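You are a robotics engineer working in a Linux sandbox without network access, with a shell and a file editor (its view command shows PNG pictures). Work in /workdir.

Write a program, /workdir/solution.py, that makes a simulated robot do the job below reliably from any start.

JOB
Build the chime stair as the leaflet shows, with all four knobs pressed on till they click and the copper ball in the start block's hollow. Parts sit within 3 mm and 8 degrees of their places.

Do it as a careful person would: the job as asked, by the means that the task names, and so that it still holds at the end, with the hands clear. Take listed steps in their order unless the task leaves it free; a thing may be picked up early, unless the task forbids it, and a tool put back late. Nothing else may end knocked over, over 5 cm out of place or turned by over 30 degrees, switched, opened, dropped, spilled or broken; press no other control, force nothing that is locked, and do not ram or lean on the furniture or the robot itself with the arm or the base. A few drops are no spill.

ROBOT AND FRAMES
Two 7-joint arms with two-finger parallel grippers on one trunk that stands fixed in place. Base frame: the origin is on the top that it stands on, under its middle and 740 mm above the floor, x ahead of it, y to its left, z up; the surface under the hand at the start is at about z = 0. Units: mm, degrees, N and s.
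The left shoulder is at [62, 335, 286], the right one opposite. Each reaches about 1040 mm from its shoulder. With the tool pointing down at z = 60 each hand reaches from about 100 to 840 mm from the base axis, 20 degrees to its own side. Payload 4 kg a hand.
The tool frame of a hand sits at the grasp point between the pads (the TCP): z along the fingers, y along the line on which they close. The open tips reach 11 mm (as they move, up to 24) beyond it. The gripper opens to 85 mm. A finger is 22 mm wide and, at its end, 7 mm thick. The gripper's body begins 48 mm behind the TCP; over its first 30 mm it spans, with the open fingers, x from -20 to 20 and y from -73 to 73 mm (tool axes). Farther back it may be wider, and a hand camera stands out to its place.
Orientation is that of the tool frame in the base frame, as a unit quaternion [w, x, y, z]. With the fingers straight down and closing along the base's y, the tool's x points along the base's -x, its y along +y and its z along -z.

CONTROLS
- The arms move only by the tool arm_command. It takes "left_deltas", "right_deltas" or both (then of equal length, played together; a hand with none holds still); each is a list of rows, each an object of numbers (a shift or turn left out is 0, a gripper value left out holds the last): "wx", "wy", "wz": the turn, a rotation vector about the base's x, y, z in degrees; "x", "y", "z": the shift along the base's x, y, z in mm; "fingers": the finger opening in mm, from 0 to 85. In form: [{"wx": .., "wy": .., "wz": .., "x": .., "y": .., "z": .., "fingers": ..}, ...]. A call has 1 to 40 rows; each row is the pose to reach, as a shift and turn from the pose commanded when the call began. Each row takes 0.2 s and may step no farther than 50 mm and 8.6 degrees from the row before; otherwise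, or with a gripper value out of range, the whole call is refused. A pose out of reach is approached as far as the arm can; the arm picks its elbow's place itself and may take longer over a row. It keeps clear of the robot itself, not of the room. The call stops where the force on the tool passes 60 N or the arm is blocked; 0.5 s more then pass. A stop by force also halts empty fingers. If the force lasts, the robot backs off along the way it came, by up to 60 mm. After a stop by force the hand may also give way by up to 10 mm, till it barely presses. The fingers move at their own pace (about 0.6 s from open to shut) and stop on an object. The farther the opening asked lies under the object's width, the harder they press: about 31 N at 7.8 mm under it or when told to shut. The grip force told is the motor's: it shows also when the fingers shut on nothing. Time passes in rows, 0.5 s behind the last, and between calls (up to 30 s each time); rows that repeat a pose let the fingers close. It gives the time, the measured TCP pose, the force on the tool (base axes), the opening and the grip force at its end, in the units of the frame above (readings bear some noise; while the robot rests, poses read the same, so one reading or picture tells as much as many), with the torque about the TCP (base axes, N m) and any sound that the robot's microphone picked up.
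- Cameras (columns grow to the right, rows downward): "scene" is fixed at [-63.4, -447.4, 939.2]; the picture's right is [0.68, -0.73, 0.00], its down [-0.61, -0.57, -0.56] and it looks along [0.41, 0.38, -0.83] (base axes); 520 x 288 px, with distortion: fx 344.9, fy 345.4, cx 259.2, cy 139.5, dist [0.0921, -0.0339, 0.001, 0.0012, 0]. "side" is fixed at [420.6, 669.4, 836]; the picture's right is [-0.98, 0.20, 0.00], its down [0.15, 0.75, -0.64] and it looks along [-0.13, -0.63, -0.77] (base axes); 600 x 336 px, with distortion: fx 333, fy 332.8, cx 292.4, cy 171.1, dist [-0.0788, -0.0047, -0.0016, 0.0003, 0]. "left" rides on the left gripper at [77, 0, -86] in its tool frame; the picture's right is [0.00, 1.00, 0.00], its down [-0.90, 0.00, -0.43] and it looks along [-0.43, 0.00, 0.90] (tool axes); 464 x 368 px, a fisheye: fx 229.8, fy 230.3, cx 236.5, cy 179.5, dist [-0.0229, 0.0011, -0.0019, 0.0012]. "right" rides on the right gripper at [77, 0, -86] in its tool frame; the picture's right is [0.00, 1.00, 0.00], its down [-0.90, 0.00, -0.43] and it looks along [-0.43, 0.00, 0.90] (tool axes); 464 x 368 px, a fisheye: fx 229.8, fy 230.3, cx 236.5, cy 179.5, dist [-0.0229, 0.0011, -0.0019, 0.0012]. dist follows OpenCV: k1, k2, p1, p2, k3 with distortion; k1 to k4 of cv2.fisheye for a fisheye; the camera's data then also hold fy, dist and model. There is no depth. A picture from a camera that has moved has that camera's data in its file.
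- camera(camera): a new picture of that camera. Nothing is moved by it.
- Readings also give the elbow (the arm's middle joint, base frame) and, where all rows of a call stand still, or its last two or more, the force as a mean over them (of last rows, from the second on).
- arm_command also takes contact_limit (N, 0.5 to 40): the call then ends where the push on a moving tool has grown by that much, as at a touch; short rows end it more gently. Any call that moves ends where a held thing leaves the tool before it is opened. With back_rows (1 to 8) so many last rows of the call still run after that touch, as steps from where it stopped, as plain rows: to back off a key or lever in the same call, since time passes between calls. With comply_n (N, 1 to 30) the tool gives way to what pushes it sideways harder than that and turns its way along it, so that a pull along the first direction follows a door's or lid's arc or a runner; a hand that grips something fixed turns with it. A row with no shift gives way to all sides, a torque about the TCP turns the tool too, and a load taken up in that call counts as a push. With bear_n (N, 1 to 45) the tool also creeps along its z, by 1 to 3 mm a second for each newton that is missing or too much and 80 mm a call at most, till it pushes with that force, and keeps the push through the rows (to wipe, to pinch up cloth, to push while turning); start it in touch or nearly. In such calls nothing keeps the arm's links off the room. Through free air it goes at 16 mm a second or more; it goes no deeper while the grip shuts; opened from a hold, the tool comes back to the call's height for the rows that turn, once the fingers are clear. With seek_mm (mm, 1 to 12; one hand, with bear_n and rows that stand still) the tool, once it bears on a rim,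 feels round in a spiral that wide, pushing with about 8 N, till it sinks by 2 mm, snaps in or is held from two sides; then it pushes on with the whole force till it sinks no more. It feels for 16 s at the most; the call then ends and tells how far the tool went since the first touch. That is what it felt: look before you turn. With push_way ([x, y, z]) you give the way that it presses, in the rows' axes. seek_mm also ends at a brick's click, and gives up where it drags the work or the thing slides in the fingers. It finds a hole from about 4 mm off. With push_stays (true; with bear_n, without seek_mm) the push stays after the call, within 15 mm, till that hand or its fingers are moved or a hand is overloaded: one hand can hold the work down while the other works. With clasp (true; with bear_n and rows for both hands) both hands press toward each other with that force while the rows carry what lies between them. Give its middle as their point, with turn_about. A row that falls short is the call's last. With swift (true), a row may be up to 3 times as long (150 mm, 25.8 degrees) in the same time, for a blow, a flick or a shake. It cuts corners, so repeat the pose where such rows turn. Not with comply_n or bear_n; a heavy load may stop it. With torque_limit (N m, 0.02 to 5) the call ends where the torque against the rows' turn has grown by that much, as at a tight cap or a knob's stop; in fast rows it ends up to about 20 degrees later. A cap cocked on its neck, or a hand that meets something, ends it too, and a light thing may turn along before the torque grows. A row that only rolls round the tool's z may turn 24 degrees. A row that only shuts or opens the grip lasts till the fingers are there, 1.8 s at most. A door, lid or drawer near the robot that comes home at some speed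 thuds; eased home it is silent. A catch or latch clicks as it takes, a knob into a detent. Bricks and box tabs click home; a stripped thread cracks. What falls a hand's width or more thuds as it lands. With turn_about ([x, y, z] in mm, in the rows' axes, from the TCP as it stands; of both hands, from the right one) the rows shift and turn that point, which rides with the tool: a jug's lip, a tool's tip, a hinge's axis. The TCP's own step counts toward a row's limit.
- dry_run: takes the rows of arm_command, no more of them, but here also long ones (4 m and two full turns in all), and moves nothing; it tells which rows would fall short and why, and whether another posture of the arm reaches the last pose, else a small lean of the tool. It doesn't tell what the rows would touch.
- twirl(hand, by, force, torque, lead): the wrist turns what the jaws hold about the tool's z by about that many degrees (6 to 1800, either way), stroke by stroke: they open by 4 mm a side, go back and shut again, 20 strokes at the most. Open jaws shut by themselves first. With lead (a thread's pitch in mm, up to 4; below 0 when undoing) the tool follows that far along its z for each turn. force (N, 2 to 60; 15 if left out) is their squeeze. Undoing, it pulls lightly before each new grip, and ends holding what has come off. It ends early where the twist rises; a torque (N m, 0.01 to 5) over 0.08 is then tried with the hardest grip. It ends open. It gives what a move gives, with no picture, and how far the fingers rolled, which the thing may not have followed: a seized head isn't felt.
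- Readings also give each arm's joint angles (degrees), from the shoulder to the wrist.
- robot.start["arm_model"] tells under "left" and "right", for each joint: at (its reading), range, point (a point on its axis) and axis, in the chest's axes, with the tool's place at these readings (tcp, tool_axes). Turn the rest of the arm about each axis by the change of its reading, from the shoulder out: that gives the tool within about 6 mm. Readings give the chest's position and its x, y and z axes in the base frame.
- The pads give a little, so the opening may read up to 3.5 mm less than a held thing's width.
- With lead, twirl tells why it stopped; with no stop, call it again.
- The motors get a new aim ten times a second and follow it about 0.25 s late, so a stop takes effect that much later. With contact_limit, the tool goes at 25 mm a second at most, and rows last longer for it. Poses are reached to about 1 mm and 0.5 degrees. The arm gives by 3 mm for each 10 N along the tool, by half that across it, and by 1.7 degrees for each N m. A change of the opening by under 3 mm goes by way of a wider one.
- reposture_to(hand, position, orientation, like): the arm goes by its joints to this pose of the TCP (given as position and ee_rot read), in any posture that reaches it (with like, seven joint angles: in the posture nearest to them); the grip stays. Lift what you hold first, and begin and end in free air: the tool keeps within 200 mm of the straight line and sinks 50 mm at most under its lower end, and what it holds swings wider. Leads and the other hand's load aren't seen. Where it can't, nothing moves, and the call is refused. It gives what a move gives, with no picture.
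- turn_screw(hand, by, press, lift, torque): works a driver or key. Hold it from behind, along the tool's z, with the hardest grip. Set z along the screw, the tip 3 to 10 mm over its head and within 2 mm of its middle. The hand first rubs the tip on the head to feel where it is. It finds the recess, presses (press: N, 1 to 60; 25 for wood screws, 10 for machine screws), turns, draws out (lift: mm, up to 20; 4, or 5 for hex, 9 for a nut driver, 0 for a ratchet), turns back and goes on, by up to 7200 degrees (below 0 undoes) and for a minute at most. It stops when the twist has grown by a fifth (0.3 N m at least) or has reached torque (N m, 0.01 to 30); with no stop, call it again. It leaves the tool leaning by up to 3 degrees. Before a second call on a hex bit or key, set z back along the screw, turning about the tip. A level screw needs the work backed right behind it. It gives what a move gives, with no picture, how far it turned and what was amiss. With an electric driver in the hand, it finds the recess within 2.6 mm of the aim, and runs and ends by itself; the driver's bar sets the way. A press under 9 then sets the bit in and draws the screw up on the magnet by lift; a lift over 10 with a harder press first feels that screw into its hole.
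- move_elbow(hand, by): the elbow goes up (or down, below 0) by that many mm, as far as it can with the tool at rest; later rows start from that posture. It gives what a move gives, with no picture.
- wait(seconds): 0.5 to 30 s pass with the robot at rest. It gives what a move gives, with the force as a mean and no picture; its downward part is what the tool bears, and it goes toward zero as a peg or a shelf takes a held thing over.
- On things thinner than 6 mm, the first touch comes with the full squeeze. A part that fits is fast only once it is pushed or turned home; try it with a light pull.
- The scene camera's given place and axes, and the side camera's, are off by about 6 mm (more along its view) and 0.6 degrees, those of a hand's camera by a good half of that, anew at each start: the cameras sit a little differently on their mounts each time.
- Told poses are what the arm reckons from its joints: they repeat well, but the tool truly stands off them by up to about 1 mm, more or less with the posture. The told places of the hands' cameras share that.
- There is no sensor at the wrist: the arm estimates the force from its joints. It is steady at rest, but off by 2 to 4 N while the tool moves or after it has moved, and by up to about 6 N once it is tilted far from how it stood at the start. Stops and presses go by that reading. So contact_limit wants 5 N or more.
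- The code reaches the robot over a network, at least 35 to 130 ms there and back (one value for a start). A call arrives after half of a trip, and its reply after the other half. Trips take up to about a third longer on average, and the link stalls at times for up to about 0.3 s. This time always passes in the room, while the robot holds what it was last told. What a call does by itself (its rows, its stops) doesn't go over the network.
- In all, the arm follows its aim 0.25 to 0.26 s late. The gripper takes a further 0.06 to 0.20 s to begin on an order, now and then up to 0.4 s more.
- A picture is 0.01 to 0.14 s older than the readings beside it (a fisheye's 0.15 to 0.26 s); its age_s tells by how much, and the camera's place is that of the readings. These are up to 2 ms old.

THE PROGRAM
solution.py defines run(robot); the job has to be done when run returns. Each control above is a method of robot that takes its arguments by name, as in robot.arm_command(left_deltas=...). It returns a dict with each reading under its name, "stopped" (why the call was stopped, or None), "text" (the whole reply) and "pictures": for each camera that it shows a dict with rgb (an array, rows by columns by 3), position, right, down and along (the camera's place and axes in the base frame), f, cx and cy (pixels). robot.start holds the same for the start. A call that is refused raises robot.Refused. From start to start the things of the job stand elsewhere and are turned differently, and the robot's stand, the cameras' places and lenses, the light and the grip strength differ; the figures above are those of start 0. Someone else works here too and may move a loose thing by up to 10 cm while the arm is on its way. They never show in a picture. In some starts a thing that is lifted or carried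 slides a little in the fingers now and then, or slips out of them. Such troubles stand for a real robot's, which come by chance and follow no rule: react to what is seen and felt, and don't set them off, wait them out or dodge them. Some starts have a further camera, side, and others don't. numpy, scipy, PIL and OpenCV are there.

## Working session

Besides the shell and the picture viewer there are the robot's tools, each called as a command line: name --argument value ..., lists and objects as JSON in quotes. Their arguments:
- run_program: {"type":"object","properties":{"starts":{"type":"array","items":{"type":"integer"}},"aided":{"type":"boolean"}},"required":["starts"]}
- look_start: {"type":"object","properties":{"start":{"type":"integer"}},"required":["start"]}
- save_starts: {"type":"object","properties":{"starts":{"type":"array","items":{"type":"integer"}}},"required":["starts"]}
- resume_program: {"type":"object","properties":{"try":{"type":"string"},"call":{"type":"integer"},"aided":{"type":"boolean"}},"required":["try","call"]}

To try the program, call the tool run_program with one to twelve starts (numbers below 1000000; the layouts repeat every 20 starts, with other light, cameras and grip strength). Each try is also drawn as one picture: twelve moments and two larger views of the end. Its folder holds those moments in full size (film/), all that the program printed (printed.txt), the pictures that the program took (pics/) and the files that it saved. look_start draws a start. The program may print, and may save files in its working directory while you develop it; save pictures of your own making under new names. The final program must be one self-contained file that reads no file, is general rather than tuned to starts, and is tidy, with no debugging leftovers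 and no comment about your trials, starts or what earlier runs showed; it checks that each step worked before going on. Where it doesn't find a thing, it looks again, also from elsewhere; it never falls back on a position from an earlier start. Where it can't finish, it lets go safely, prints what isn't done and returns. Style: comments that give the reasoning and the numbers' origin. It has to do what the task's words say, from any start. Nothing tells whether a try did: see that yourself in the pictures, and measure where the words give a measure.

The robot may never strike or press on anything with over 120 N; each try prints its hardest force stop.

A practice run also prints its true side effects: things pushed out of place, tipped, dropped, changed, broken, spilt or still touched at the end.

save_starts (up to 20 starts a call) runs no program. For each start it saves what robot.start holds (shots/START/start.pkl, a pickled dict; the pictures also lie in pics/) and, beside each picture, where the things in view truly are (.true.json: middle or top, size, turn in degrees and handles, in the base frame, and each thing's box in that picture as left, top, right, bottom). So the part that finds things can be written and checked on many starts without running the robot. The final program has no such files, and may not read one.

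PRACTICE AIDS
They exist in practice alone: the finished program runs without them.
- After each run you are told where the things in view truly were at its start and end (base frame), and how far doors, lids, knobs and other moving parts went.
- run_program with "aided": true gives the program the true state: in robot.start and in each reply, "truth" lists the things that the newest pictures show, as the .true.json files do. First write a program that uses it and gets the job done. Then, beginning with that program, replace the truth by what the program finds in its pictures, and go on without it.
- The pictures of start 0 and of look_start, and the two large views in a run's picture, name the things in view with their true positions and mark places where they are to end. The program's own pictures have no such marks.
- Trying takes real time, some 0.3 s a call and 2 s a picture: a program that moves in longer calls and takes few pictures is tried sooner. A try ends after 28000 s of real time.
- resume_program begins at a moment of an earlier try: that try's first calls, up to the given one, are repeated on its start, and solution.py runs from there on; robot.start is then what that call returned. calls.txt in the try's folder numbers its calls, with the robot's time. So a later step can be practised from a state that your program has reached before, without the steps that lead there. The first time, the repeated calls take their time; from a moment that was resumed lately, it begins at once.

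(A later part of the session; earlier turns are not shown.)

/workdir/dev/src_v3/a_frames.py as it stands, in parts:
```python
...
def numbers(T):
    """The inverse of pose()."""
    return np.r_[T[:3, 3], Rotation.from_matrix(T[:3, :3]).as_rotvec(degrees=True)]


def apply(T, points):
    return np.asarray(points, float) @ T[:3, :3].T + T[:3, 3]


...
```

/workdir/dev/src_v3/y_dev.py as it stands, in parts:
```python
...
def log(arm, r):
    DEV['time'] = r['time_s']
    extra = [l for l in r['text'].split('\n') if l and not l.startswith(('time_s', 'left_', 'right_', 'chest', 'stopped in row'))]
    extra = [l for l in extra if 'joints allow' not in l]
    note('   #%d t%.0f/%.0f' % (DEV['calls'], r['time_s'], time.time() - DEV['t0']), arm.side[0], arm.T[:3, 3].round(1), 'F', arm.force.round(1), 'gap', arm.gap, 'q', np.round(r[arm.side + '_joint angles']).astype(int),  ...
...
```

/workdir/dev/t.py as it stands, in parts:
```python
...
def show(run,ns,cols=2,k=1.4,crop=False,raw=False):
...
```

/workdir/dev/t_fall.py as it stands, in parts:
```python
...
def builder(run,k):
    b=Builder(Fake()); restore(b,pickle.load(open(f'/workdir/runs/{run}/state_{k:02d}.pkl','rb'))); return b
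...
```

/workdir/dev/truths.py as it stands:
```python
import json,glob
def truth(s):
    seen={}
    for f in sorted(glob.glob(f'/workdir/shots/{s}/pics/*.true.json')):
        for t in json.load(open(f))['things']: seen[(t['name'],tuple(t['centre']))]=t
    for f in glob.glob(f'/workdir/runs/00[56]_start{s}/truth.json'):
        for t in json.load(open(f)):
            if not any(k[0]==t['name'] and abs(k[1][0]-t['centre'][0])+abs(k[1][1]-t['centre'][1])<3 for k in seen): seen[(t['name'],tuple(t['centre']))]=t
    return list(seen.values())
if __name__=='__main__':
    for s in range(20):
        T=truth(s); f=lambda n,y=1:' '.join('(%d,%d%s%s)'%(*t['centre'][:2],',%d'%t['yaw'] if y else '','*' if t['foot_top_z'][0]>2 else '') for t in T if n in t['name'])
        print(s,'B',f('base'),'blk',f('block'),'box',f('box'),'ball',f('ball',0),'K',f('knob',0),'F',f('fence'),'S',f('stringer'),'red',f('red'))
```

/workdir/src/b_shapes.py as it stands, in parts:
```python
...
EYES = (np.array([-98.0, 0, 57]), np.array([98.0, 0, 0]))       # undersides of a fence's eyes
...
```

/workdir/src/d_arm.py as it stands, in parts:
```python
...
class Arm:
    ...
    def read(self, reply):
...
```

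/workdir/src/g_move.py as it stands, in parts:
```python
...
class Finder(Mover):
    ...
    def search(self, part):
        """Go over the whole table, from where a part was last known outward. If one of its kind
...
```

```bash
cd /workdir; sed -n 1395,1475p runs/014_start54/log.txt | cut -c1-260
```

```text
   #647 t1091/1717 r [182.1 -19.5  94.4] F [-1.3 -1.   0.3] gap 14.8 q [ 68  24   0 125  -1  32 -58]  
cmd 2 [ 0.04  0.31 -0.08  0.    0.    0.  ] None {}
   #648 t1092/1718 r [182.2 -19.3  94.5] F [-1.2 -1.3  0.4] gap 14.8 q [ 68  24   0 125  -1  32 -58]  
aligned [-0.02  0.22 10.01 -0.12  0.11 -0.44] end 0
cmd 12 [ -0.    -0.   -12.01   0.     0.     0.  ] None {'contact_limit': 7}
   #649 t1095/1728 r [181.3 -18.9  84.1] F [-0.4 -1.1  1.1] gap 14.8 q [ 68  25   0 125  -1  30 -58] STOP stopped in row 12 (right hand): the force on the tool changed by as much as was asked; the heard: snap
descended [ 0.85 -0.2  -0.39 -0.12  0.11 -0.44]
cmd 2 [0. 0. 0. 0. 0. 0.] 24.8 {}
   #650 t1096/1731 r [181.3 -18.9  84. ] F [-0.1 -1.   0.9] gap 24.8 q [ 68  25   0 125  -1  30 -58]  
cmd 6 [ 0.  0. 55.  0.  0.  0.] None {}
   #651 t1098/1733 r [181.3 -18.8 138.8] F [-1.6 -1.2 -0.8] gap 24.8 q [ 68  18   0 121   0  41 -59]  
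===== 16 knob call 651 t 1098.2
plan knob right 10.1 [ -2.75   4.76  28.8  155.92 -89.95  -0.  ] (4.5, -5.5, 0) None
route 63790 [[181, -19, 164], [428, -265, 164]]
cmd 2 [ 0.  0. 25.  0.  0.  0.] None {}
   #652 t1129/1804 r [181.6 -18.5 164.6] F [-0.9 -0.5 -1.1] gap 24.8 q [ 68  15   0 119   0  46 -59]  
cmd 1 [0. 0. 0. 0. 0. 0.] 28 {}
   #653 t1130/1805 r [181.6 -18.5 164.5] F [-1.2 -0.3 -1.2] gap 28.0 q [ 68  15   0 119   0  46 -59]  
swing [ 428. -265.  164.] -60 [ 10.  19.   0. 112.  -0.  48. -70.]
   #654 t1134/1808 r [ 427.5 -265.6  163.3] F [-0.9 -0.2 -0.8] gap 27.5 q [ 10  19   1 112   0  48 -69]  
   #655 t1135/1809 r [ 428.  -265.2  163.5] F [-1.3  0.2 -0.9] gap 28.0 q [ 10  19   1 112   0  48 -69]  
   view 95
sight knob 0.43
cmd 23 [   0.     -0.05 -106.71   -0.01   -0.1    -0.08] None {'contact_limit': 10}
   #657 t1140/1814 r [ 428.1 -265.3   57.1] F [ 0.  -0.7  0.9] gap 28.0 q [ 10  32   1 119  -1  29 -68]  
   #658 t1141/1815 r [ 428.3 -265.3   57.4] F [-0.4 -1.2  0.7] gap 28.0 q [ 10  32   1 119  -1  29 -68]  
   view 96
sight knob 0.49
cmd 2 [-0.3   0.05 -3.61 -0.05 -0.11 -0.11] None {}
   #660 t1142/1817 r [ 427.7 -264.9   53. ] F [-0.1 -1.4 -0.2] gap 28.0 q [ 11  32   1 120  -1  27 -69]  
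cmd 8 [  0.3   -0.35 -20.21   0.02   0.26   0.  ] None {'contact_limit': 10}
   #661 t1144/1819 r [ 427.9 -265.9   33.3] F [-0.4 -1.3 -0.6] gap 28.0 q [ 10  35   1 120  -2  25 -68]  
cmd 2 [0. 0. 0. 0. 0. 0.] 7 {}
   #662 t1146/1820 r [ 428.  -265.9   33.4] F [-0.3 -1.3 -1.1] gap 14.0 q [ 10  35   1 120  -2  25 -68]  
cmd 5 [ 0.  0. 16.  0.  0.  0.] None {}
   #663 t1147/1822 r [ 427.8 -264.5   49.8] F [-0.4 -0.7 -3.5] gap 14.0 q [ 11  33   1 120  -2  28 -69]  
route 64364 [[428, -264, 126], [377, -218, 126], [320, -187, 60], [262, -171, 93], [243, -130, 104], [216, -90, 120], [181, -55, 120]]
cmd 5 [ 0.    0.   76.28  0.    0.    0.  ] None {}
   #664 t1149/1824 r [ 428.2 -264.9  125.7] F [-0.4 -0.8 -3.9] gap 14.0 q [ 12  23   2 115  -1  41 -69]  
swing [ 377. -218.  126.] -40 [ 19.  20.   0. 122.   0.  39. -60.]
   #665 t1150/1825 r [ 376.6 -217.5  125.8] F [-0.2 -0.8 -4.6] gap 14.0 q [ 19  20   0 122   0  38 -60]  
swing [ 320. -187.   60.] -20 [ 29.  26.   0. 133.   0.  21. -49.]
   #666 t1152/1827 r [ 320.1 -186.    59.9] F [-0.1 -1.3 -3. ] gap 14.0 q [ 27  26  -2 133   2  21 -52]  
swing [ 262. -171.   93.] 0 [ 38.  17.   0. 138.  -0.  25. -38.]
   #667 t1154/1830 r [ 271.2 -164.3   96.6] F [13.1  6.8 -4.8] gap 14.0 q [ 37  17  -1 137   0  24 -38]  
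swing [ 243. -130.  104.] 20 [ 48.  17.   0. 134.  -0.  29. -28.]
   #668 t1155/1833 r [ 243.7 -132.2  106.4] F [ 1.6 -9.6  1.1] gap 13.5 q [ 46  16  -1 135   0  28 -28]  
swing [216. -90. 120.] 40 [ 57.  15.   0. 131.  -0.  34. -17.]
   #669 t1156/1838 r [215.9 -89.8 120.1] F [-0.4 -1.1 -3.4] gap 13.5 q [ 55  16  -2 131   0  34 -17]  
swing [181. -55. 120.] 60 [ 66.  17.   0. 128.  -0.  35.  -6.]
   #670 t1157/1841 r [180.5 -55.  119.8] F [-0.3 -1.7 -3.6] gap 13.5 q [ 64  17  -2 128   0  35  -6]  
   #671 t1158/1843 r [180.9 -54.9 120.1] F [-0.9 -1.5 -3.4] gap 13.5 q [ 64  17  -2 128   1  35  -7]  
   view 97
stair 0.07 [ 1.06 -0.89 -0.27 -0.04  0.01 -0.47]
stair elsewhere 0.13 [-61.12 -73.12  -0.33   0.02  -0.02 156.05]
stair elsewhere 0.11 [ -7.1  -87.63   0.03   0.03  -0.08 156.73]
stair elsewhere 0.12 [-101.9   -58.67    0.22   -0.03    0.03  168.41]
stair elsewhere 0.1 [-78.3  -69.85   0.46  -0.02  -0.07 155.57]
TROUBLE knob the stair was lost from sight
route 65658 [[181, -55, 120], [216, -90, 120], [244, -129, 104], [263, -171, 93], [321, -187, 60], [377, -219, 126], [428, -266, 126]]
swing [216. -90. 120.] 40 [ 57.  15.   0. 131.  -0.  34. -17.]
   #673 t1161/1852 r [216.6 -90.3 120.1] F [-1.8  0.1 -2.8] gap 13.5 q [ 57  16   0 131   0  34 -16]  
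swing [ 244. -129.  104.] 20 [ 47.  17.   0. 134.  -0.  29. -27.]
   #674 t1162/1853 r [ 243.2 -129.5  104.4] F [-1.  -0.4 -3.8] gap 13.5 q [ 46  17  -1 135   1  29 -28]  
swing [ 263. -171.   93.] 0 [ 38.  17.   0. 138.  -0.  25. -38.]
   #675 t1164/1855 r [ 271.1 -164.9   96.5] F [ 9.3  9.  -0.5] gap 13.5 q [ 37  17  -1 137   1  25 -39]  
swing [ 321. -187.   60.] -20 [ 29.  26.   0. 133.  -0.  21. -49.]
   #676 t1165/1857 r [ 320.9 -186.6   59.4] F [-2.2  0.  -4.3] gap 14.0 q [ 27  26  -2 133   3  20 -52]  
swing [ 377. -219.  126.] -40 [ 19.  20.   0. 122.  -0.  38. -59.]
   #677 t1167/1859 r [ 377.9 -219.2  125.9] F [-0.8 -0.6 -3.6] gap 14.0 q [ 19  20   0 122   0  38 -59]  
swing [ 428. -266.  126.] -60 [ 10.  23.   0. 115.  -0.  41. -70.]
   #678 t1168/1861 r [ 428.6 -265.4  125.6] F [-1.5  0.5 -2.8] gap 14.0 q [ 11  23   2 116  -1  41 -69]  
cmd 17 [ -0.34  -0.29 -76.21   0.11   0.2   -0.25] None {'contact_limit': 10}
   #679 t1172/1866 r [ 428.  -265.9   50.3] F [-0.3 -1.8 -1.2] gap 14.0 q [ 11  33   2 119  -2  28 -68]  
cmd 2 [ 0.18  0.15 -0.64  0.    0.    0.  ] None {}
   #680 t1173/1869 r [ 427.9 -265.9   49.7] F [-0.1 -1.8 -1.8] gap 14.0 q [ 11  33   2 119  -2  28 -68]  
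cmd 17 [  0.36   0.21 -18.31   0.13  -0.47   0.16] None {'contact_limit': 7}
   #681 t1176/1876 r [ 428.5 -265.9   38.9] F [-0.7 -1.2 -0.2] gap 14.0 q [ 11  35   2 119  -2  27 -68] STOP stopped in row 12 (right hand): the force on the tool changed by as much as was asked; the 
cmd 2 [0. 0. 0. 0. 0. 0.] 24.0 {}
   #682 t1178/1878 r [ 428.3 -265.9   38.8] F [-0.9 -1.2  0.2] gap 24.5 q [ 11  34   2 120  -2  25 -67]  
cmd 6 [ 0.  0. 55.  0.  0.  0.] None {}
```

```bash
cd /workdir; cat > /tmp/s.py <<'E'
exec(open('/workdir/dev/t.py').read())
show('014_start54',[93,94,95,96,97,98],cols=3,k=1.2,raw=True)
E
python3 /tmp/s.py; ls runs/014_start54 | grep -v -E "view_|shown_|state_"; ls runs/014_start54/film; grep -n -E "^(66[4-9]|67[0-5])" runs/014_start54/calls.txt | cut -c1-400
```

```text
calls.txt
film
film.png
log.txt
pics
printed.txt
solution.py
00_0s.png
01_49s.png
02_133s.png
03_188s.png
04_291s.png
05_409s.png
06_625s.png
07_857s.png
08_1063s.png
09_1300s.png
10_1638s.png
11_1904s.png
664:664 1149.1 s arm_command
665:665 1150.4 s reposture_to
666:666 1152.0 s reposture_to
667:667 1153.5 s reposture_to
668:668 1154.8 s reposture_to
669:669 1156.1 s reposture_to
670:670 1157.4 s reposture_to
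671:671 1158.5 s wait
672:672 1158.6 s camera
673:673 1161.1 s reposture_to
674:674 1162.3 s reposture_to
675:675 1163.6 s reposture_to
```

View /workdir/pics/a.png

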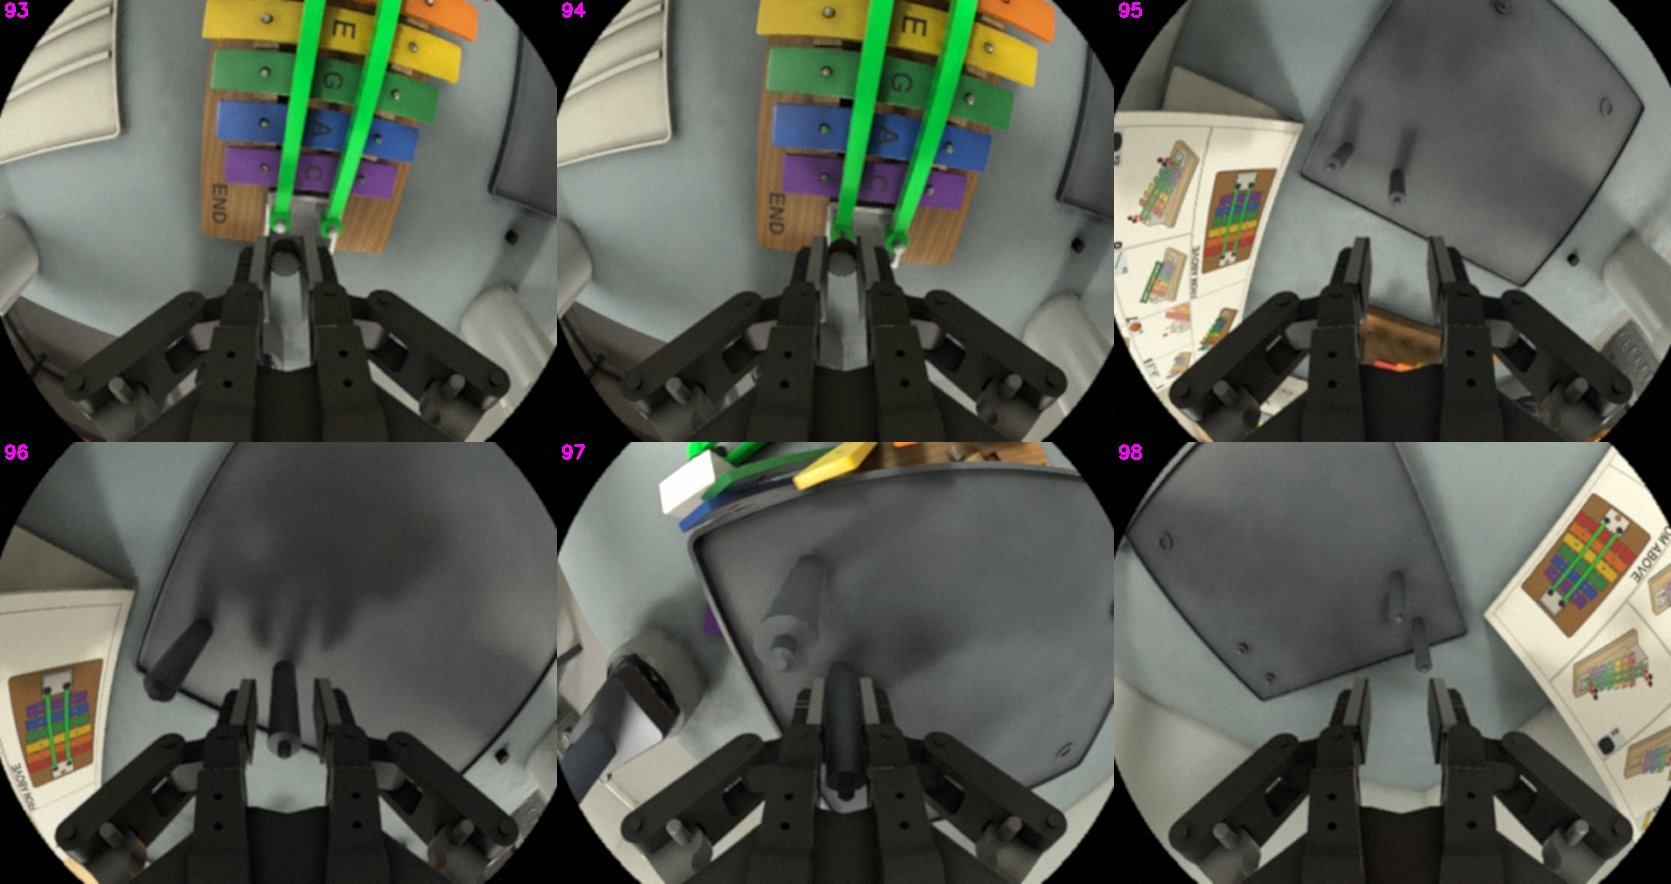

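```bash
cd /workdir; grep -n -E "^spot|^find" runs/014_start54/log.txt | sed -n 1,60p | cut -c1-330; cat > /tmp/s.py <<'E'
exec(open('/workdir/dev/t_fall.py').read().split('cases=')[0])
for k in (0,11,13,16):
    b=builder('014_start54',k); sc=b.scene
    print(k,[(p.name,numbers(p.T)[[0,1,2,5]].round(1)) for p in sc.parts[8:] if p.T is not None])
    print('  fix',[numbers(T)[[0,1,2,5]].round(1) for s,T in sc.fixtures+sc.trays])
for s,T in sc.fixtures[3:]: print(apply(T,np.array(EYES)))
E
python3 /tmp/s.py
```

```text
11:find [((0.86), [280.5, -32.5, 1.4], -177.5), ((0.59), [253.7, -33.0, 6.3], -177.5), ((0.55), [238.2, -33.2, 8.8], -177.6), ((0.54), [297.2, -32.6, -0.0], -177.7)] next [(0.45)]
12:find [((0.84), [544.2, -58.5, -0.6], 1.0), ((0.54), [612.6, -59.2, 7.9], -1.2)] next [(0.41)]
66:spot stringer
67:find [((0.74), [395.1, 294.3, 4.2], -80.3), ((0.68), [448.5, 303.3, 4.0], -80.3)] next [(0.48)]
68:spot purple bar
69:find [((0.8), [270.7, 298.6, 13.1], 99.6)] next [(0.49)]
70:spot blue bar
71:find [((0.93), [287.8, 200.0, 13.6], 99.6), ((0.63), [259.6, 195.3, 13.4], 99.4), ((0.6), [314.8, 204.6, 13.3], 99.6)] next [(0.19)]
72:spot green bar
73:find [((0.78), [262.2, 348.0, 13.5], 99.6)] next [(0.48)]
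74:spot yellow bar
75:find [((0.91), [296.2, 150.6, 12.9], 99.6), ((0.62), [276.5, 147.2, 13.0], 99.6)] next [(0.33)]
76:spot orange bar
77:find [((0.86), [254.4, 397.3, 14.2], 99.7)] next [(0.41)]
78:spot red bar
79:find [((0.93), [279.3, 249.4, 14.0], 99.5), ((0.63), [298.7, 252.7, 14.0], 99.6)] next [(0.21)]
80:find [((0.79), [364.7, -361.8, 0.2], 90.3)] next [(0.47)]
81:spot fence
82:find [((0.7), [427.9, -360.8, 9.8], -89.6), ((0.64), [481.5, -360.0, 10.0], -89.5)] next [(0.47)]
83:spot start block
84:find [] next [(0.48)]
85:spot end box
86:find [((0.69), [202.5, -531.6, 0.3], -125.4)] next [(0.3)]
87:spot ball
88:find [((0.65), [459.0, -73.7, 0.3], 0.0), ((0.53), [346.2, 259.4, 4.1], 0.0)] next [(0.47)]
89:spot knob
90:find [((0.74), [312.7, -338.8, 3.7], 0.2), ((0.69), [235.4, -381.1, 3.7], -0.0), ((0.68), [179.2, -360.4, 0.3], 0.0), ((0.64), [480.5, -262.7, 4.3], -0.2), ((0.51), [430.8, -270.0, 4.0], -0.0)] next [(0.5)]
98:spot start block
99:find [((0.67), [176.9, -203.6, -0.0], -37.2)] next [(0.31)]
1662:spot knob
1663:find [((0.62), [433.1, -284.0, 4.0], -0.5)] next [(0.46)]
1886:spot knob
1887:find [((0.6), [517.3, -265.2, -0.0], -0.0), ((0.54), [485.9, -300.4, 4.0], -0.2)] next [(0.43)]
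1898:spot knob
1899:find [((0.62), [432.3, -290.7, 4.0], -0.1)] next [(0.42)]
1908:spot knob
1909:find [] next [(0.45)]
1918:spot knob
1919:find [((0.71), [485.7, -299.9, 4.0], -0.2), ((0.64), [431.8, -289.6, 4.0], -0.0), ((0.57), [246.8, -447.7, 4.0], -0.0)] next [(0.34)]
1929:spot knob
1930:find [] next [(0.39)]
0 [('start block', array([ 176.9, -203.6,   -0. ,  -37.2])), ('end box', array([ 202.5, -531.6,    0.3, -125.4])), ('ball', array([459. , -73.7,   0.3,   0. ])), ('fence', array([ 427.9, -360.8,    9.8,  -89.6])), ('fence', array([ 481.5, -360. ,   10. ,  -89.5])), ('knob', array([ 312.7, -338.8,    3.7,    0.2])), ('knob', array([ 235.4, -381.1,    3.7,   -0. ])), ('knob', array([ 179.2, -360.4,    0.3,    0. ])), ('knob', array([ 430.8, -270. ,    4. ,   -0. ]))]
  fix [array([0., 0., 0., 0.]), array([544.2, -58.5,   0. ,   1. ]), array([ 725., -680.,    0.,    0.]), array([ 427.9, -360.8,    9.8,  -89.6]), array([ 481.5, -360. ,   10. ,  -89.5]), array([334.6, 283.9,   0. , -80.3]), array([ 364.7, -361.8,    0. ,   90.3])]
11 [('fence', array([ 427.9, -360.8,    9.8,  -89.6])), ('fence', array([ 481.5, -360. ,   10. ,  -89.5])), ('knob', array([ 312.7, -338.8,    3.7,    0.2])), ('knob', array([ 235.4, -381.1,    3.7,   -0. ])), ('knob', array([ 179.2, -360.4,    0.3,    0. ])), ('knob', array([ 430.8, -270. ,    4. ,   -0. ]))]
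  fix [array([0., 0., 0., 0.]), array([544.2, -58.5,   0. ,   1. ]), array([ 725., -680.,    0.,    0.]), array([ 427.9, -360.8,    9.8,  -89.6]), array([ 481.5, -360. ,   10. ,  -89.5]), array([334.6, 283.9,   0. , -80.3]), array([ 364.7, -361.8,    0. ,   90.3])]
13 [('knob', array([ 312.7, -338.8,    3.7,    0.2])), ('knob', array([ 235.4, -381.1,    3.7,   -0. ])), ('knob', array([ 179.2, -360.4,    0.3,    0. ])), ('knob', array([ 430.8, -270. ,    4. ,   -0. ]))]
  fix [array([0., 0., 0., 0.]), array([544.2, -58.5,   0. ,   1. ]), array([ 725., -680.,    0.,    0.]), array([ 427.9, -360.8,    9.8,  -89.6]), array([ 481.5, -360. ,   10. ,  -89.5]), array([334.6, 283.9,   0. , -80.3]), array([ 364.7, -361.8,    0. ,   90.3])]
16 [('knob', array([ 430.8, -270. ,    4. ,   -0. ]))]
  fix [array([0., 0., 0., 0.]), array([544.2, -58.5,   0. ,   1. ]), array([ 725., -680.,    0.,    0.]), array([ 427.9, -360.8,    9.8,  -89.6]), array([ 481.5, -360. ,   10. ,  -89.5]), array([334.6, 283.9,   0. , -80.3]), array([ 364.7, -361.8,    0. ,   90.3])]
[[ 427.15 -262.69   66.65]
 [ 428.65 -458.78    9.96]]
[[ 480.73 -261.97   66.96]
 [ 482.34 -458.01   10.11]]
```

```bash
cd /workdir; sed -n 624,735p runs/014_start52/log.txt | grep -v -E "^cmd 2|^swing|view" | sed -E 's/ +/ /g; s/q \[[^]]*\]//' | cut -c1-250
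```

```text
===== 7 red bar call 281 t 500.8
plan red bar left 3.9 [ -0. 4.44 19.08 119.27 119.27 -15.7 ] (90, -15, 7) None
route 47994 [[371, 27, 165], [310, 276, 165]]
 #282 t502/956 l [370.9 27.5 165.2] F [1.3 1.3 0.3] gap 34.8  
 #283 t505/959 l [310. 276. 164.7] F [1.7 2.3 1.6] gap 34.8  
 #284 t506/960 l [310.2 275.7 164.7] F [1.6 2.2 1.6] gap 34.8  
sight red bar 0.89 [-0.45 -0.49 -0.39 0.05 0. 0.09] [305.03 276.1 12.81 0.03 -0.04 -90. ]
 #286 t512/965 l [309. 276. 56.3] F [0.1 1.6 3.5] gap 34.8  
 #287 t513/966 l [309.3 276. 56.5] F [0. 1.4 3.5] gap 34.8  
sight red bar 0.83 [ 0.48 -1.02 -0.47 -0.06 0. 0. ] [304.01 275.62 12.34 -0.02 0.01 -90. ]
 #289 t514/968 l [308.8 275.5 52.1] F [0.8 1.5 3.3] gap 34.8  
cmd 8 [ -0.34 0.12 -20.68 0.34 0.07 -0.04] None {'contact_limit': 10}
 #290 t516/970 l [308.1 276. 31.5] F [0.3 1.9 2.7] gap 34.8  
 #291 t518/971 l [308.1 276. 31.6] F [0.2 2.2 2.6] gap 22.0  
cmd 5 [ 0. 0. 16. 0. 0. 0.] None {}
 #292 t519/973 l [308.4 276.2 47.6] F [0.5 2. 1.8] gap 22.0  
route 55791 [[308, 276, 59], [350, 229, 70], [380, 172, 138], [397, 106, 138], [398, 35, 138]]
 #293 t520/974 l [307.7 276.2 59.2] F [0.3 2. 1.9] gap 22.0  
 #294 t522/975 l [350. 228.9 70.3] F [1.4 3.5 0.6] gap 22.0  
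 #295 t523/977 l [379.6 171.6 138.1] F [1.8 0.8 0.2] gap 22.0  
 #296 t525/979 l [397. 105.4 137.8] F [1.8 2.2 0.3] gap 22.0  
 #297 t526/980 l [397.6 34.5 137.8] F [2.7 2.4 1.9] gap 22.0  
 #298 t527/981 l [397.9 34.9 138.1] F [2.5 2.4 2. ] gap 22.0  
stair 0.83 [ 0.2 -0.09 -0.28 -0.06 0.11 0.04]
line_up 0.71 load [-0.45 0.39 2.53 0.05 -1.52 0.23] off [-0.38 -1.15 34.66 -1.55 0.11 -0.28]
cmd 5 [ -0.15 -0.56 -18.53 -1.55 -0.15 0.28] None {'contact_limit': 10}
 #300 t529/984 l [397. 34.3 119.2] F [1.9 2.1 1.4] gap 22.0  
 #301 t530/986 l [397. 34.2 119.3] F [1.9 2.1 1.5] gap 22.0  
stair 0.8 [ 0.46 0.13 -0.18 -0.04 0.09 -0.01]
line_up 0.73 load [-0.58 0.34 3.01 0.04 -1.92 0.18] off [ 0.34 -0.39 15.22 -0.44 -0.14 0.21]
 #303 t531/989 l [397.8 34.7 116.1] F [2.2 0.9 1.6] gap 22.0  
 #304 t532/990 l [397.9 34.6 116.2] F [2.4 0.9 1.5] gap 22.0  
 #305 t533/991 l [397.3 33.1 116.3] F [1.8 0.6 1.9] gap 22.0  
 #306 t534/992 l [397. 34.2 115.9] F [2.1 0.8 2.3] gap 22.0  
 #307 t535/993 l [397. 34.1 115.9] F [2. 0.5 1.9] gap 22.0  
aligned [ 0.35 -0.11 11.78 0.04 -0.21 -0.27] end 2.7
cmd 9 [-0. -0. -9.1 0. 0. 0. ] None {'contact_limit': 7}
 #308 t538/996 l [397.5 34. 112.3] F [1.8 0.5 3.7] gap 22.0  STOP stopped in row 7 (left hand): the force on the tool changed by as much as was asked; the c 
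descended [-0.16 0.05 8.19 -0.04 -0.12 -0.28]
 #309 t539/997 l [397.6 33.9 112.4] F [2. 0.5 3.5] gap 22.0  
stair 0.81 [-0.33 -0.15 -0.11 -0.11 0.08 -0.06]
line_up 0.8 load [-0.37 0.28 3.06 0.02 -3.07 0.1 ] off [ 0.03 0.26 8.13 -1.12 -0.09 -0.16]
 #311 t540/1000 l [397.1 35. 116.2] F [ 0.9 -0.6 2.1] gap 22.0  
 #312 t541/1001 l [397. 34.9 116. ] F [ 1. -0.9 2.2] gap 22.0  
 #313 t542/1002 l [398.2 34.1 116.7] F [ 1.2 -1.4 2. ] gap 22.0  
 #314 t543/1004 l [397.9 34.6 116.6] F [ 0.7 -1.2 2. ] gap 22.0  
 #315 t544/1004 l [397.9 34.7 116.3] F [ 1. -1. 2.3] gap 22.0  
aligned [-0.4 0.03 11.93 0.19 -0.02 0.25] end 2.5
cmd 9 [-0. -0. -9.44 0. 0. 0. ] None {'contact_limit': 7}
 #316 t546/1007 l [398. 34.5 112.5] F [2.2 0.8 3. ] gap 22.0  STOP stopped in row 7 (left hand): the force on the tool changed by as much as was asked; the c 
descended [-0.43 0.21 8.13 0.1 -0.1 0.25]
 #317 t547/1009 l [398.1 34.4 112.5] F [2.2 0.7 2.9] gap 22.0  
stair 0.8 [-0.02 0.05 -0.16 -0.1 0.14 0.04]
line_up 0.73 load [ 0.03 0.29 2.6 0.01 -4.01 0.07] off [-0.59 0.74 8.49 -0.92 -0.1 0.32]
 #319 t548/1013 l [396.7 36. 115.8] F [2.5 1.1 1.1] gap 22.0  
 #320 t550/1014 l [397.1 34.7 116.6] F [2.5 1.1 1.1] gap 22.0  
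 #321 t551/1015 l [396.9 35.7 116.5] F [2.4 0.8 1.3] gap 22.0  
 #322 t552/1016 l [396.9 36. 114.9] F [2. 1.2 1.6] gap 22.0  
 #323 t553/1017 l [397.9 35.3 116.2] F [2.2 0.8 1.4] gap 22.0  
aligned [-0.57 0.22 12.12 0.15 -0.11 -0.1 ] end 2.8
cmd 9 [-0. -0. -9.32 0. 0. 0. ] None {'contact_limit': 7}
 #324 t555/1020 l [398.1 34.9 112.3] F [2.1 1.3 1.6] gap 22.0  STOP stopped in row 8 (left hand): the force on the tool changed by as much as was asked; the c 
descended [-0.67 0.56 8.23 -0.1 -0.17 -0.09]
 #325 t563/1039 l [397.4 37.1 101.8] F [0.2 1.2 1.6] gap 22.0  STOP stopped in row 2 (left hand): it sank and bears again, or is held from two sides; the comm the left tool went since the first touch: [-0.9, 2.6, -10.2]
sought [-0.37 -1.74 -2.26 -0.18 -0.14 -0.74]
 #326 t564/1043 l [398. 37.3 101.3] F [3. 1.8 0. ] gap 32.5  
cmd 6 [ 0. 0. 55. 0. 0. 0.] None {}
 #327 t566/1048 l [397.6 36.9 156.3] F [ 1.5 0.6 -1.8] gap 33.1  
cmd 7 [ -0.32 -2.58 -29.45 0. 0. 0. ] 0 {'contact_limit': 10}
 #328 t568/1052 l [397.3 34.1 127. ] F [1.6 2.1 2.1] gap 22.3  
cmd 16 [ -0. -0. -17. 0. 0. 0.] None {'contact_limit': 7}
 #329 t572/1056 l [397.2 34.1 110.5] F [0.8 2.1 2.4] gap 22.3  
felt [-0.08 -0.22 -2.35] [0.8 2.1 2.4]
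cmd 6 [ 0. 0. 55. 0. 0. 0.] 35 {}
 #330 t574/1058 l [396.9 34.7 165.3] F [2.1 1.6 2.5] gap 35.1  
TROUBLE red bar it is not seated
route 82157 [[397, 35, 165], [360, 260, 154], [370, 408, 260]]
cmd 1 [0. 0. 0. 0. 0. 0.] 85 {}
 #331 t576/1060 l [396.9 34.6 165.3] F [2. 1.4 2.4] gap 85.3  
```

```bash
cd /workdir; sed -n 624,800p runs/014_start52/log.txt | grep -E "view|sight|locate|TROUBLE|plan|flips" | cut -c1-200; cat > /tmp/s.py <<'E'
exec(open('/workdir/dev/t.py').read())
show('014_start52',[50,51,52,53,54,55],cols=3,k=1.2)
E
python3 /tmp/s.py
```

```text
plan red bar left 3.9 [ -0.     4.44  19.08 119.27 119.27 -15.7 ] (90, -15, 7) None
   view 49
sight red bar 0.89 [-0.45 -0.49 -0.39  0.05  0.    0.09] [305.03 276.1   12.81   0.03  -0.04 -90.  ]
   view 50
sight red bar 0.83 [ 0.48 -1.02 -0.47 -0.06  0.    0.  ] [304.01 275.62  12.34  -0.02   0.01 -90.  ]
   view 51
   view 52
   view 53
   view 54
TROUBLE red bar it is not seated
   view 55
   view 56
locate red bar 0.75 [396.45  35.86  92.9 ] 3 (4, 4, 0.5, 0.15, 0.15, 4)
flips [((0.76), (0.7), 3), ((0.76), (-0.09), 177), ((0.76), (0.01), 177), ((0.76), (0.43), 3)]
plan red bar right 0.5 [   0.      0.     17.05  127.28 -127.28   -0.  ] (-90, 0, 7) None
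   view 57
locate red bar 0.76 [396.94  35.89  93.81] 3 (4, 4, 0.5, 0.15, 0.15, 4)
flips [((0.73), (2.07), 3), ((0.73), (-0.09), 177), ((0.73), (0.01), 177), ((0.73), (1.21), 3)]
sight red bar 1.0 [-0.25 -0.15  0.38 -0.24  0.01 -0.25] [ 396.83   35.87   91.4    -4.07   -1.03 -170.96]
   view 58
locate red bar 0.81 [396.86  36.38  93.39] 12 (10, 10, 10, 6, 6, 6)
flips [((0.77), (3.75), 11), ((0.77), (-0.09), 169), ((0.77), (0.01), 169), ((0.77), (2.34), 11)]
sight red bar 1.0 [ 0.35 -1.41  0.02 -1.69 -8.32  0.03] [ 396.27   37.2    91.43  -16.66    0.52 -170.28]
TROUBLE red bar it lies otherwise than it seemed
plan red bar right 0.6 [   0.      0.     17.05  127.28 -127.28   -0.  ] (-90, 0, 7) None
   view 59
locate red bar 0.81 [396.83  35.78  91.36] 12 (10, 10, 10, 6, 6, 6)
flips [((0.81), (4.73), 13), ((0.81), (-0.09), 167), ((0.81), (0.01), 167), ((0.81), (2.97), 13)]
sight red bar 1.0 [-0.26  1.53 -2.47  0.51 -1.84 -0.08] [ 396.28   35.71   88.92  -19.34   -0.46 -170.02]
   view 60
locate red bar 0.78 [396.78  36.06  91.75] 13 (4, 4, 0.5, 0.15, 0.15, 4)
flips [((0.76), (5.6), 13), ((0.76), (-0.09), 167), ((0.76), (0.01), 167), ((0.76), (3.53), 13)]
sight red bar 1.0 [ 0.12 -0.4   0.55 -0.14  0.02  0.06] [ 396.23   36.1    89.49  -19.33   -0.25 -169.98]
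```

```bash
cd /workdir; cat > /tmp/s.py <<'E'
exec(open('/workdir/dev/t.py').read())
show('014_start52',[51,52,54,55,57,58],cols=3,k=1.25)
E
python3 /tmp/s.py
```

```text
(no output)
```

View /workdir/pics/a.png

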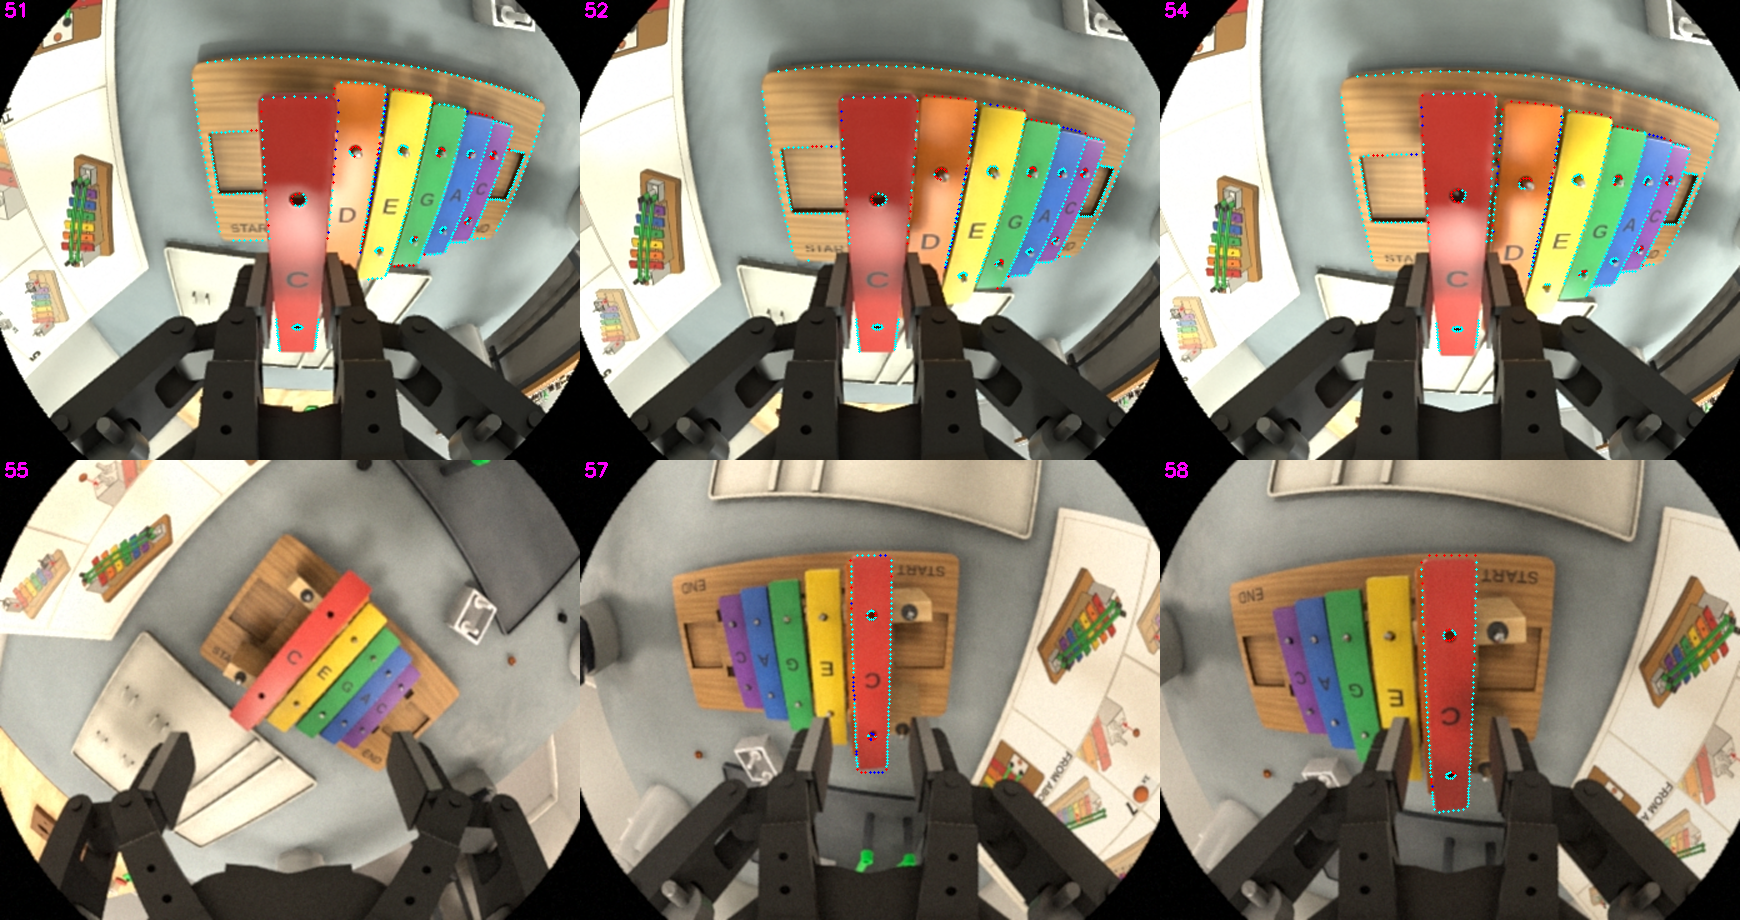

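```bash
cd /workdir; cat > dev/t_bars.py <<'E'
import re,glob,sys,collections
n=lambda s:[float(x) for x in s.split()]
rows=[]
for f in sorted(sum((glob.glob('/workdir/runs/%s*/log.txt'%a) for a in sys.argv[1:]),[])):
    run=f.split('/')[-2]; cur=None
    for l in open(f):
        B=re.findall(r'\[([-\d. e]+)\]',l)
        if l.startswith('plan'):
            cur=dict(run=run,name=' '.join(l.split()[1:3]),tag=(re.search(r'\((-?\d+.*?)\)',l) or [0,''])[1],arm='L' if ' left ' in l else 'R',D=[],load=[],al=[],insp=None); rows.append(cur)
        elif cur is None: continue
        elif l.startswith('line_up'): cur['load'].append(n(B[0]))
        elif l.startswith('aligned'): end=float(l.split()[-1]); cur['al'].append(n(B[0]))
        elif l.startswith('descended'): cur['D'].append(round(n(B[0])[2]-end,1))
        elif l.startswith('sought'): cur['D'].append('S%.1f,%.1f,%.1f'%tuple(n(B[0])[:3]))
        elif l.startswith('inspect'): cur['insp']=n(B[0])
tot=collections.Counter(); bad=collections.Counter()
for r in rows:
    if not r['D']: continue
    key=r['name'] if 'bar' in r['name'] else r['name'].split()[0]; tot[key]+=1; bad[key]+=len(r['D'])>1
    if len(r['D'])>1: print(r['run'],r['name'],r['arm'],r['tag'],r['D'],'load',[round(x,1) for x in r['load'][1]],'al',[a[:2] for a in r['al']],'insp',r['insp'] and r['insp'][:2])
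print({k:(bad[k],tot[k]) for k in tot})
E
python3 dev/t_bars.py 011 013 014
```

```text
011_start21 blue bar R 90, 0, 7 [7.0, 0.0] load [-0.3, -0.0, 0.3, -0.0, -0.2, 0.0] al [[-0.13, 0.37], [0.02, 0.26]] insp [0.03, 0.44]
011_start21 knob right R 7.5, 0, -15 [5.6, 0.3, -0.0] load [-0.2, -0.0, 0.4, 0.0, 0.0, 0.0] al [[0.19, 0.19], [-0.57, 0.19], [-0.07, -0.14]] insp None
011_start22 blue bar R -90, 0, 7 [4.4, -0.1] load [-0.8, 0.1, 1.3, 0.0, -0.9, 0.0] al [[0.04, -0.24], [0.64, -0.31]] insp [0.34, -0.88]
011_start25 blue bar R 90, 0, 7 [3.1, 2.5, 0.5] load [0.2, -0.0, -0.5, 0.0, 0.1, -0.0] al [[0.7, -0.06], [0.07, 0.05], [-0.04, -0.0]] insp [-0.65, -0.12]
011_start25 orange bar L 90, -15, 1 [8.2, -0.9] load [-0.2, 0.2, -0.6, 0.1, 0.8, 0.2] al [[0.07, -0.08], [-0.14, -0.63]] insp [-0.26, -0.13]
011_start26 purple bar R 90, 0, 7 [5.4, -0.2] load [-1.2, -0.1, 1.2, 0.0, -0.2, 0.0] al [[-0.16, 0.05], [0.14, -0.28]] insp [-0.06, 0.12]
011_start26 start block R 0, 0 [6.2, 6.6, 0.9] load [-0.1, 0.0, 0.0, 0.0, -0.1, -0.0] al [[-0.02, -0.34], [-0.9, 0.15], [-0.02, -0.28]] insp [-0.14, -0.5]
011_start30 purple bar L 90, 0, 7 [4.2, 2.5] load [-0.9, -0.1, 1.5, 0.0, -1.3, 0.0] al [[-0.09, 0.23], [0.1, 0.11]] insp [-0.23, -0.99]
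011_start30 red bar L 90, -15, 7 [4.5, 4.5, -0.0] load [-0.1, 0.1, -0.2, 0.0, 0.2, 0.1] al [[-0.1, 0.28], [-0.19, 0.21], [0.5, -0.12]] insp [-0.02, -0.36]
013_start42 start block L 0, 0 [5.6, 1.2] load [0.1, 0.0, -0.1, 0.1, -0.0, -0.0] al [[-0.14, -0.06], [0.43, -0.2]] insp [0.32, -0.05]
013_start42 knob left L 7.5, 0, 0 [3.2, -1.0, -2.1, -2.4, -1.7] load [-0.6, 0.0, 0.8, -0.0, -0.0, -0.0] al [[-0.38, -0.07], [-0.32, -0.57], [-0.37, -0.25], [-0.26, 0.1], [-0.14, 0.12]] insp None
013_start44 purple bar L 90, 0, -1.2 [7.3, 7.0, -2.0] load [0.1, 0.0, -0.2, -0.0, 0.1, -0.0] al [[0.2, -0.01], [0.95, 0.49], [0.23, 0.17]] insp [-0.62, 0.26]
014_start51 stringer left L 180, 0 [2.8, 0.6] load [-0.1, 0.0, -0.2, -0.1, -0.3, 0.1] al [[-0.02, -0.78], [-0.13, 0.16]] insp [-0.29, -0.07]
014_start52 stringer left L 0, 0 [5.3, 0.7] load [0.7, 0.1, 6.2, 0.1, -0.4, -0.1] al [[-0.75, 0.5], [-0.09, -0.21]] insp [-0.25, 0.05]
014_start52 red bar L 90, -15, 7 [5.5, 5.6, 5.4, 'S-0.4,-1.7,-2.3'] load [-0.6, 0.3, 3.0, 0.0, -1.9, 0.2] al [[0.35, -0.11], [-0.4, 0.03], [-0.57, 0.22]] insp None
014_start52 red bar L 90, -15, 7 [2.1, 1.5] load [1.0, 0.5, -1.2, 0.1, 2.1, 0.5] al [[-0.32, 0.14], [-0.06, 0.13]] insp None
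014_start52 red bar L 90, -15, 7 [2.3, 2.2] load [2.2, 0.4, -1.3, 0.1, 1.2, 0.2] al [[0.08, 0.15], [-0.18, 0.22]] insp None
014_start52 red bar R -90, 0, 7 [2.2, 2.2] load [-0.7, 0.3, 2.2, 0.0, -0.1, -0.1] al [[-0.0, 0.08], [0.25, 0.08]] insp None
014_start53 start block R 180, 0 [6.2, 0.6] load [0.1, 0.2, -0.1, -0.0, -0.3, 0.1] al [[0.08, 0.26], [-0.64, 0.78]] insp [-0.88, 0.3]
014_start53 fence right R 0, 0, 14 [4.8, 5.5, -0.8] load [-2.0, -0.1, 16.6, -0.0, -5.9, 0.0] al [[-0.24, 0.2], [0.18, 0.18], [-0.12, -0.06]] insp None
014_start54 red bar L 90, -15, 7 [4.1, 4.3, 0.2] load [-1.5, 0.4, 2.6, 0.1, -1.3, 0.4] al [[-0.07, -0.38], [-0.18, 0.1], [-0.75, -0.31]] insp [-0.6, -0.25]
014_start55 stringer left L 0, 0 [2.0, 2.5, 0.2] load [-0.3, 0.2, -0.0, -0.1, -0.1, 0.5] al [[0.22, -0.01], [-0.25, -0.07], [0.03, 0.1]] insp [-0.02, 0.16]
014_start62 stringer left L 0, 0 [4.7, 0.1] load [0.3, 0.3, -0.3, -0.0, -0.1, 0.2] al [[1.08, 0.46], [-0.36, 0.25]] insp [-0.02, -0.03]
014_start62 red bar L 90, -15, 7 [5.2, 0.4] load [-1.4, 0.7, 2.8, -0.0, -1.3, -0.0] al [[-0.32, -0.16], [-0.29, 0.3]] insp [-0.83, -0.23]
014_start62 end box R 180, 0 [5.4, 4.9, 4.7, 'S2.1,-0.3,-0.9'] load [-0.4, 0.1, 0.5, 0.1, -1.4, -0.0] al [[0.13, 0.35], [-0.02, 0.12], [-0.15, 0.2]] insp [0.51, -0.26]
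014_start68 knob right R 7.5, 0, 0 [-1.9, -0.5] load [0.4, -0.1, 10.0, 0.0, 0.0, 0.0] al [[-0.23, 0.14], [-0.48, -0.12]] insp None
{'stringer': (4, 56), 'purple bar': (3, 26), 'blue bar': (3, 24), 'green bar': (0, 22), 'yellow bar': (0, 21), 'orange bar': (1, 21), 'red bar': (7, 28), 'start': (3, 20), 'end': (1, 20), 'ball': (0, 17), 'fence': (1, 37), 'knob': (3, 60)}
```

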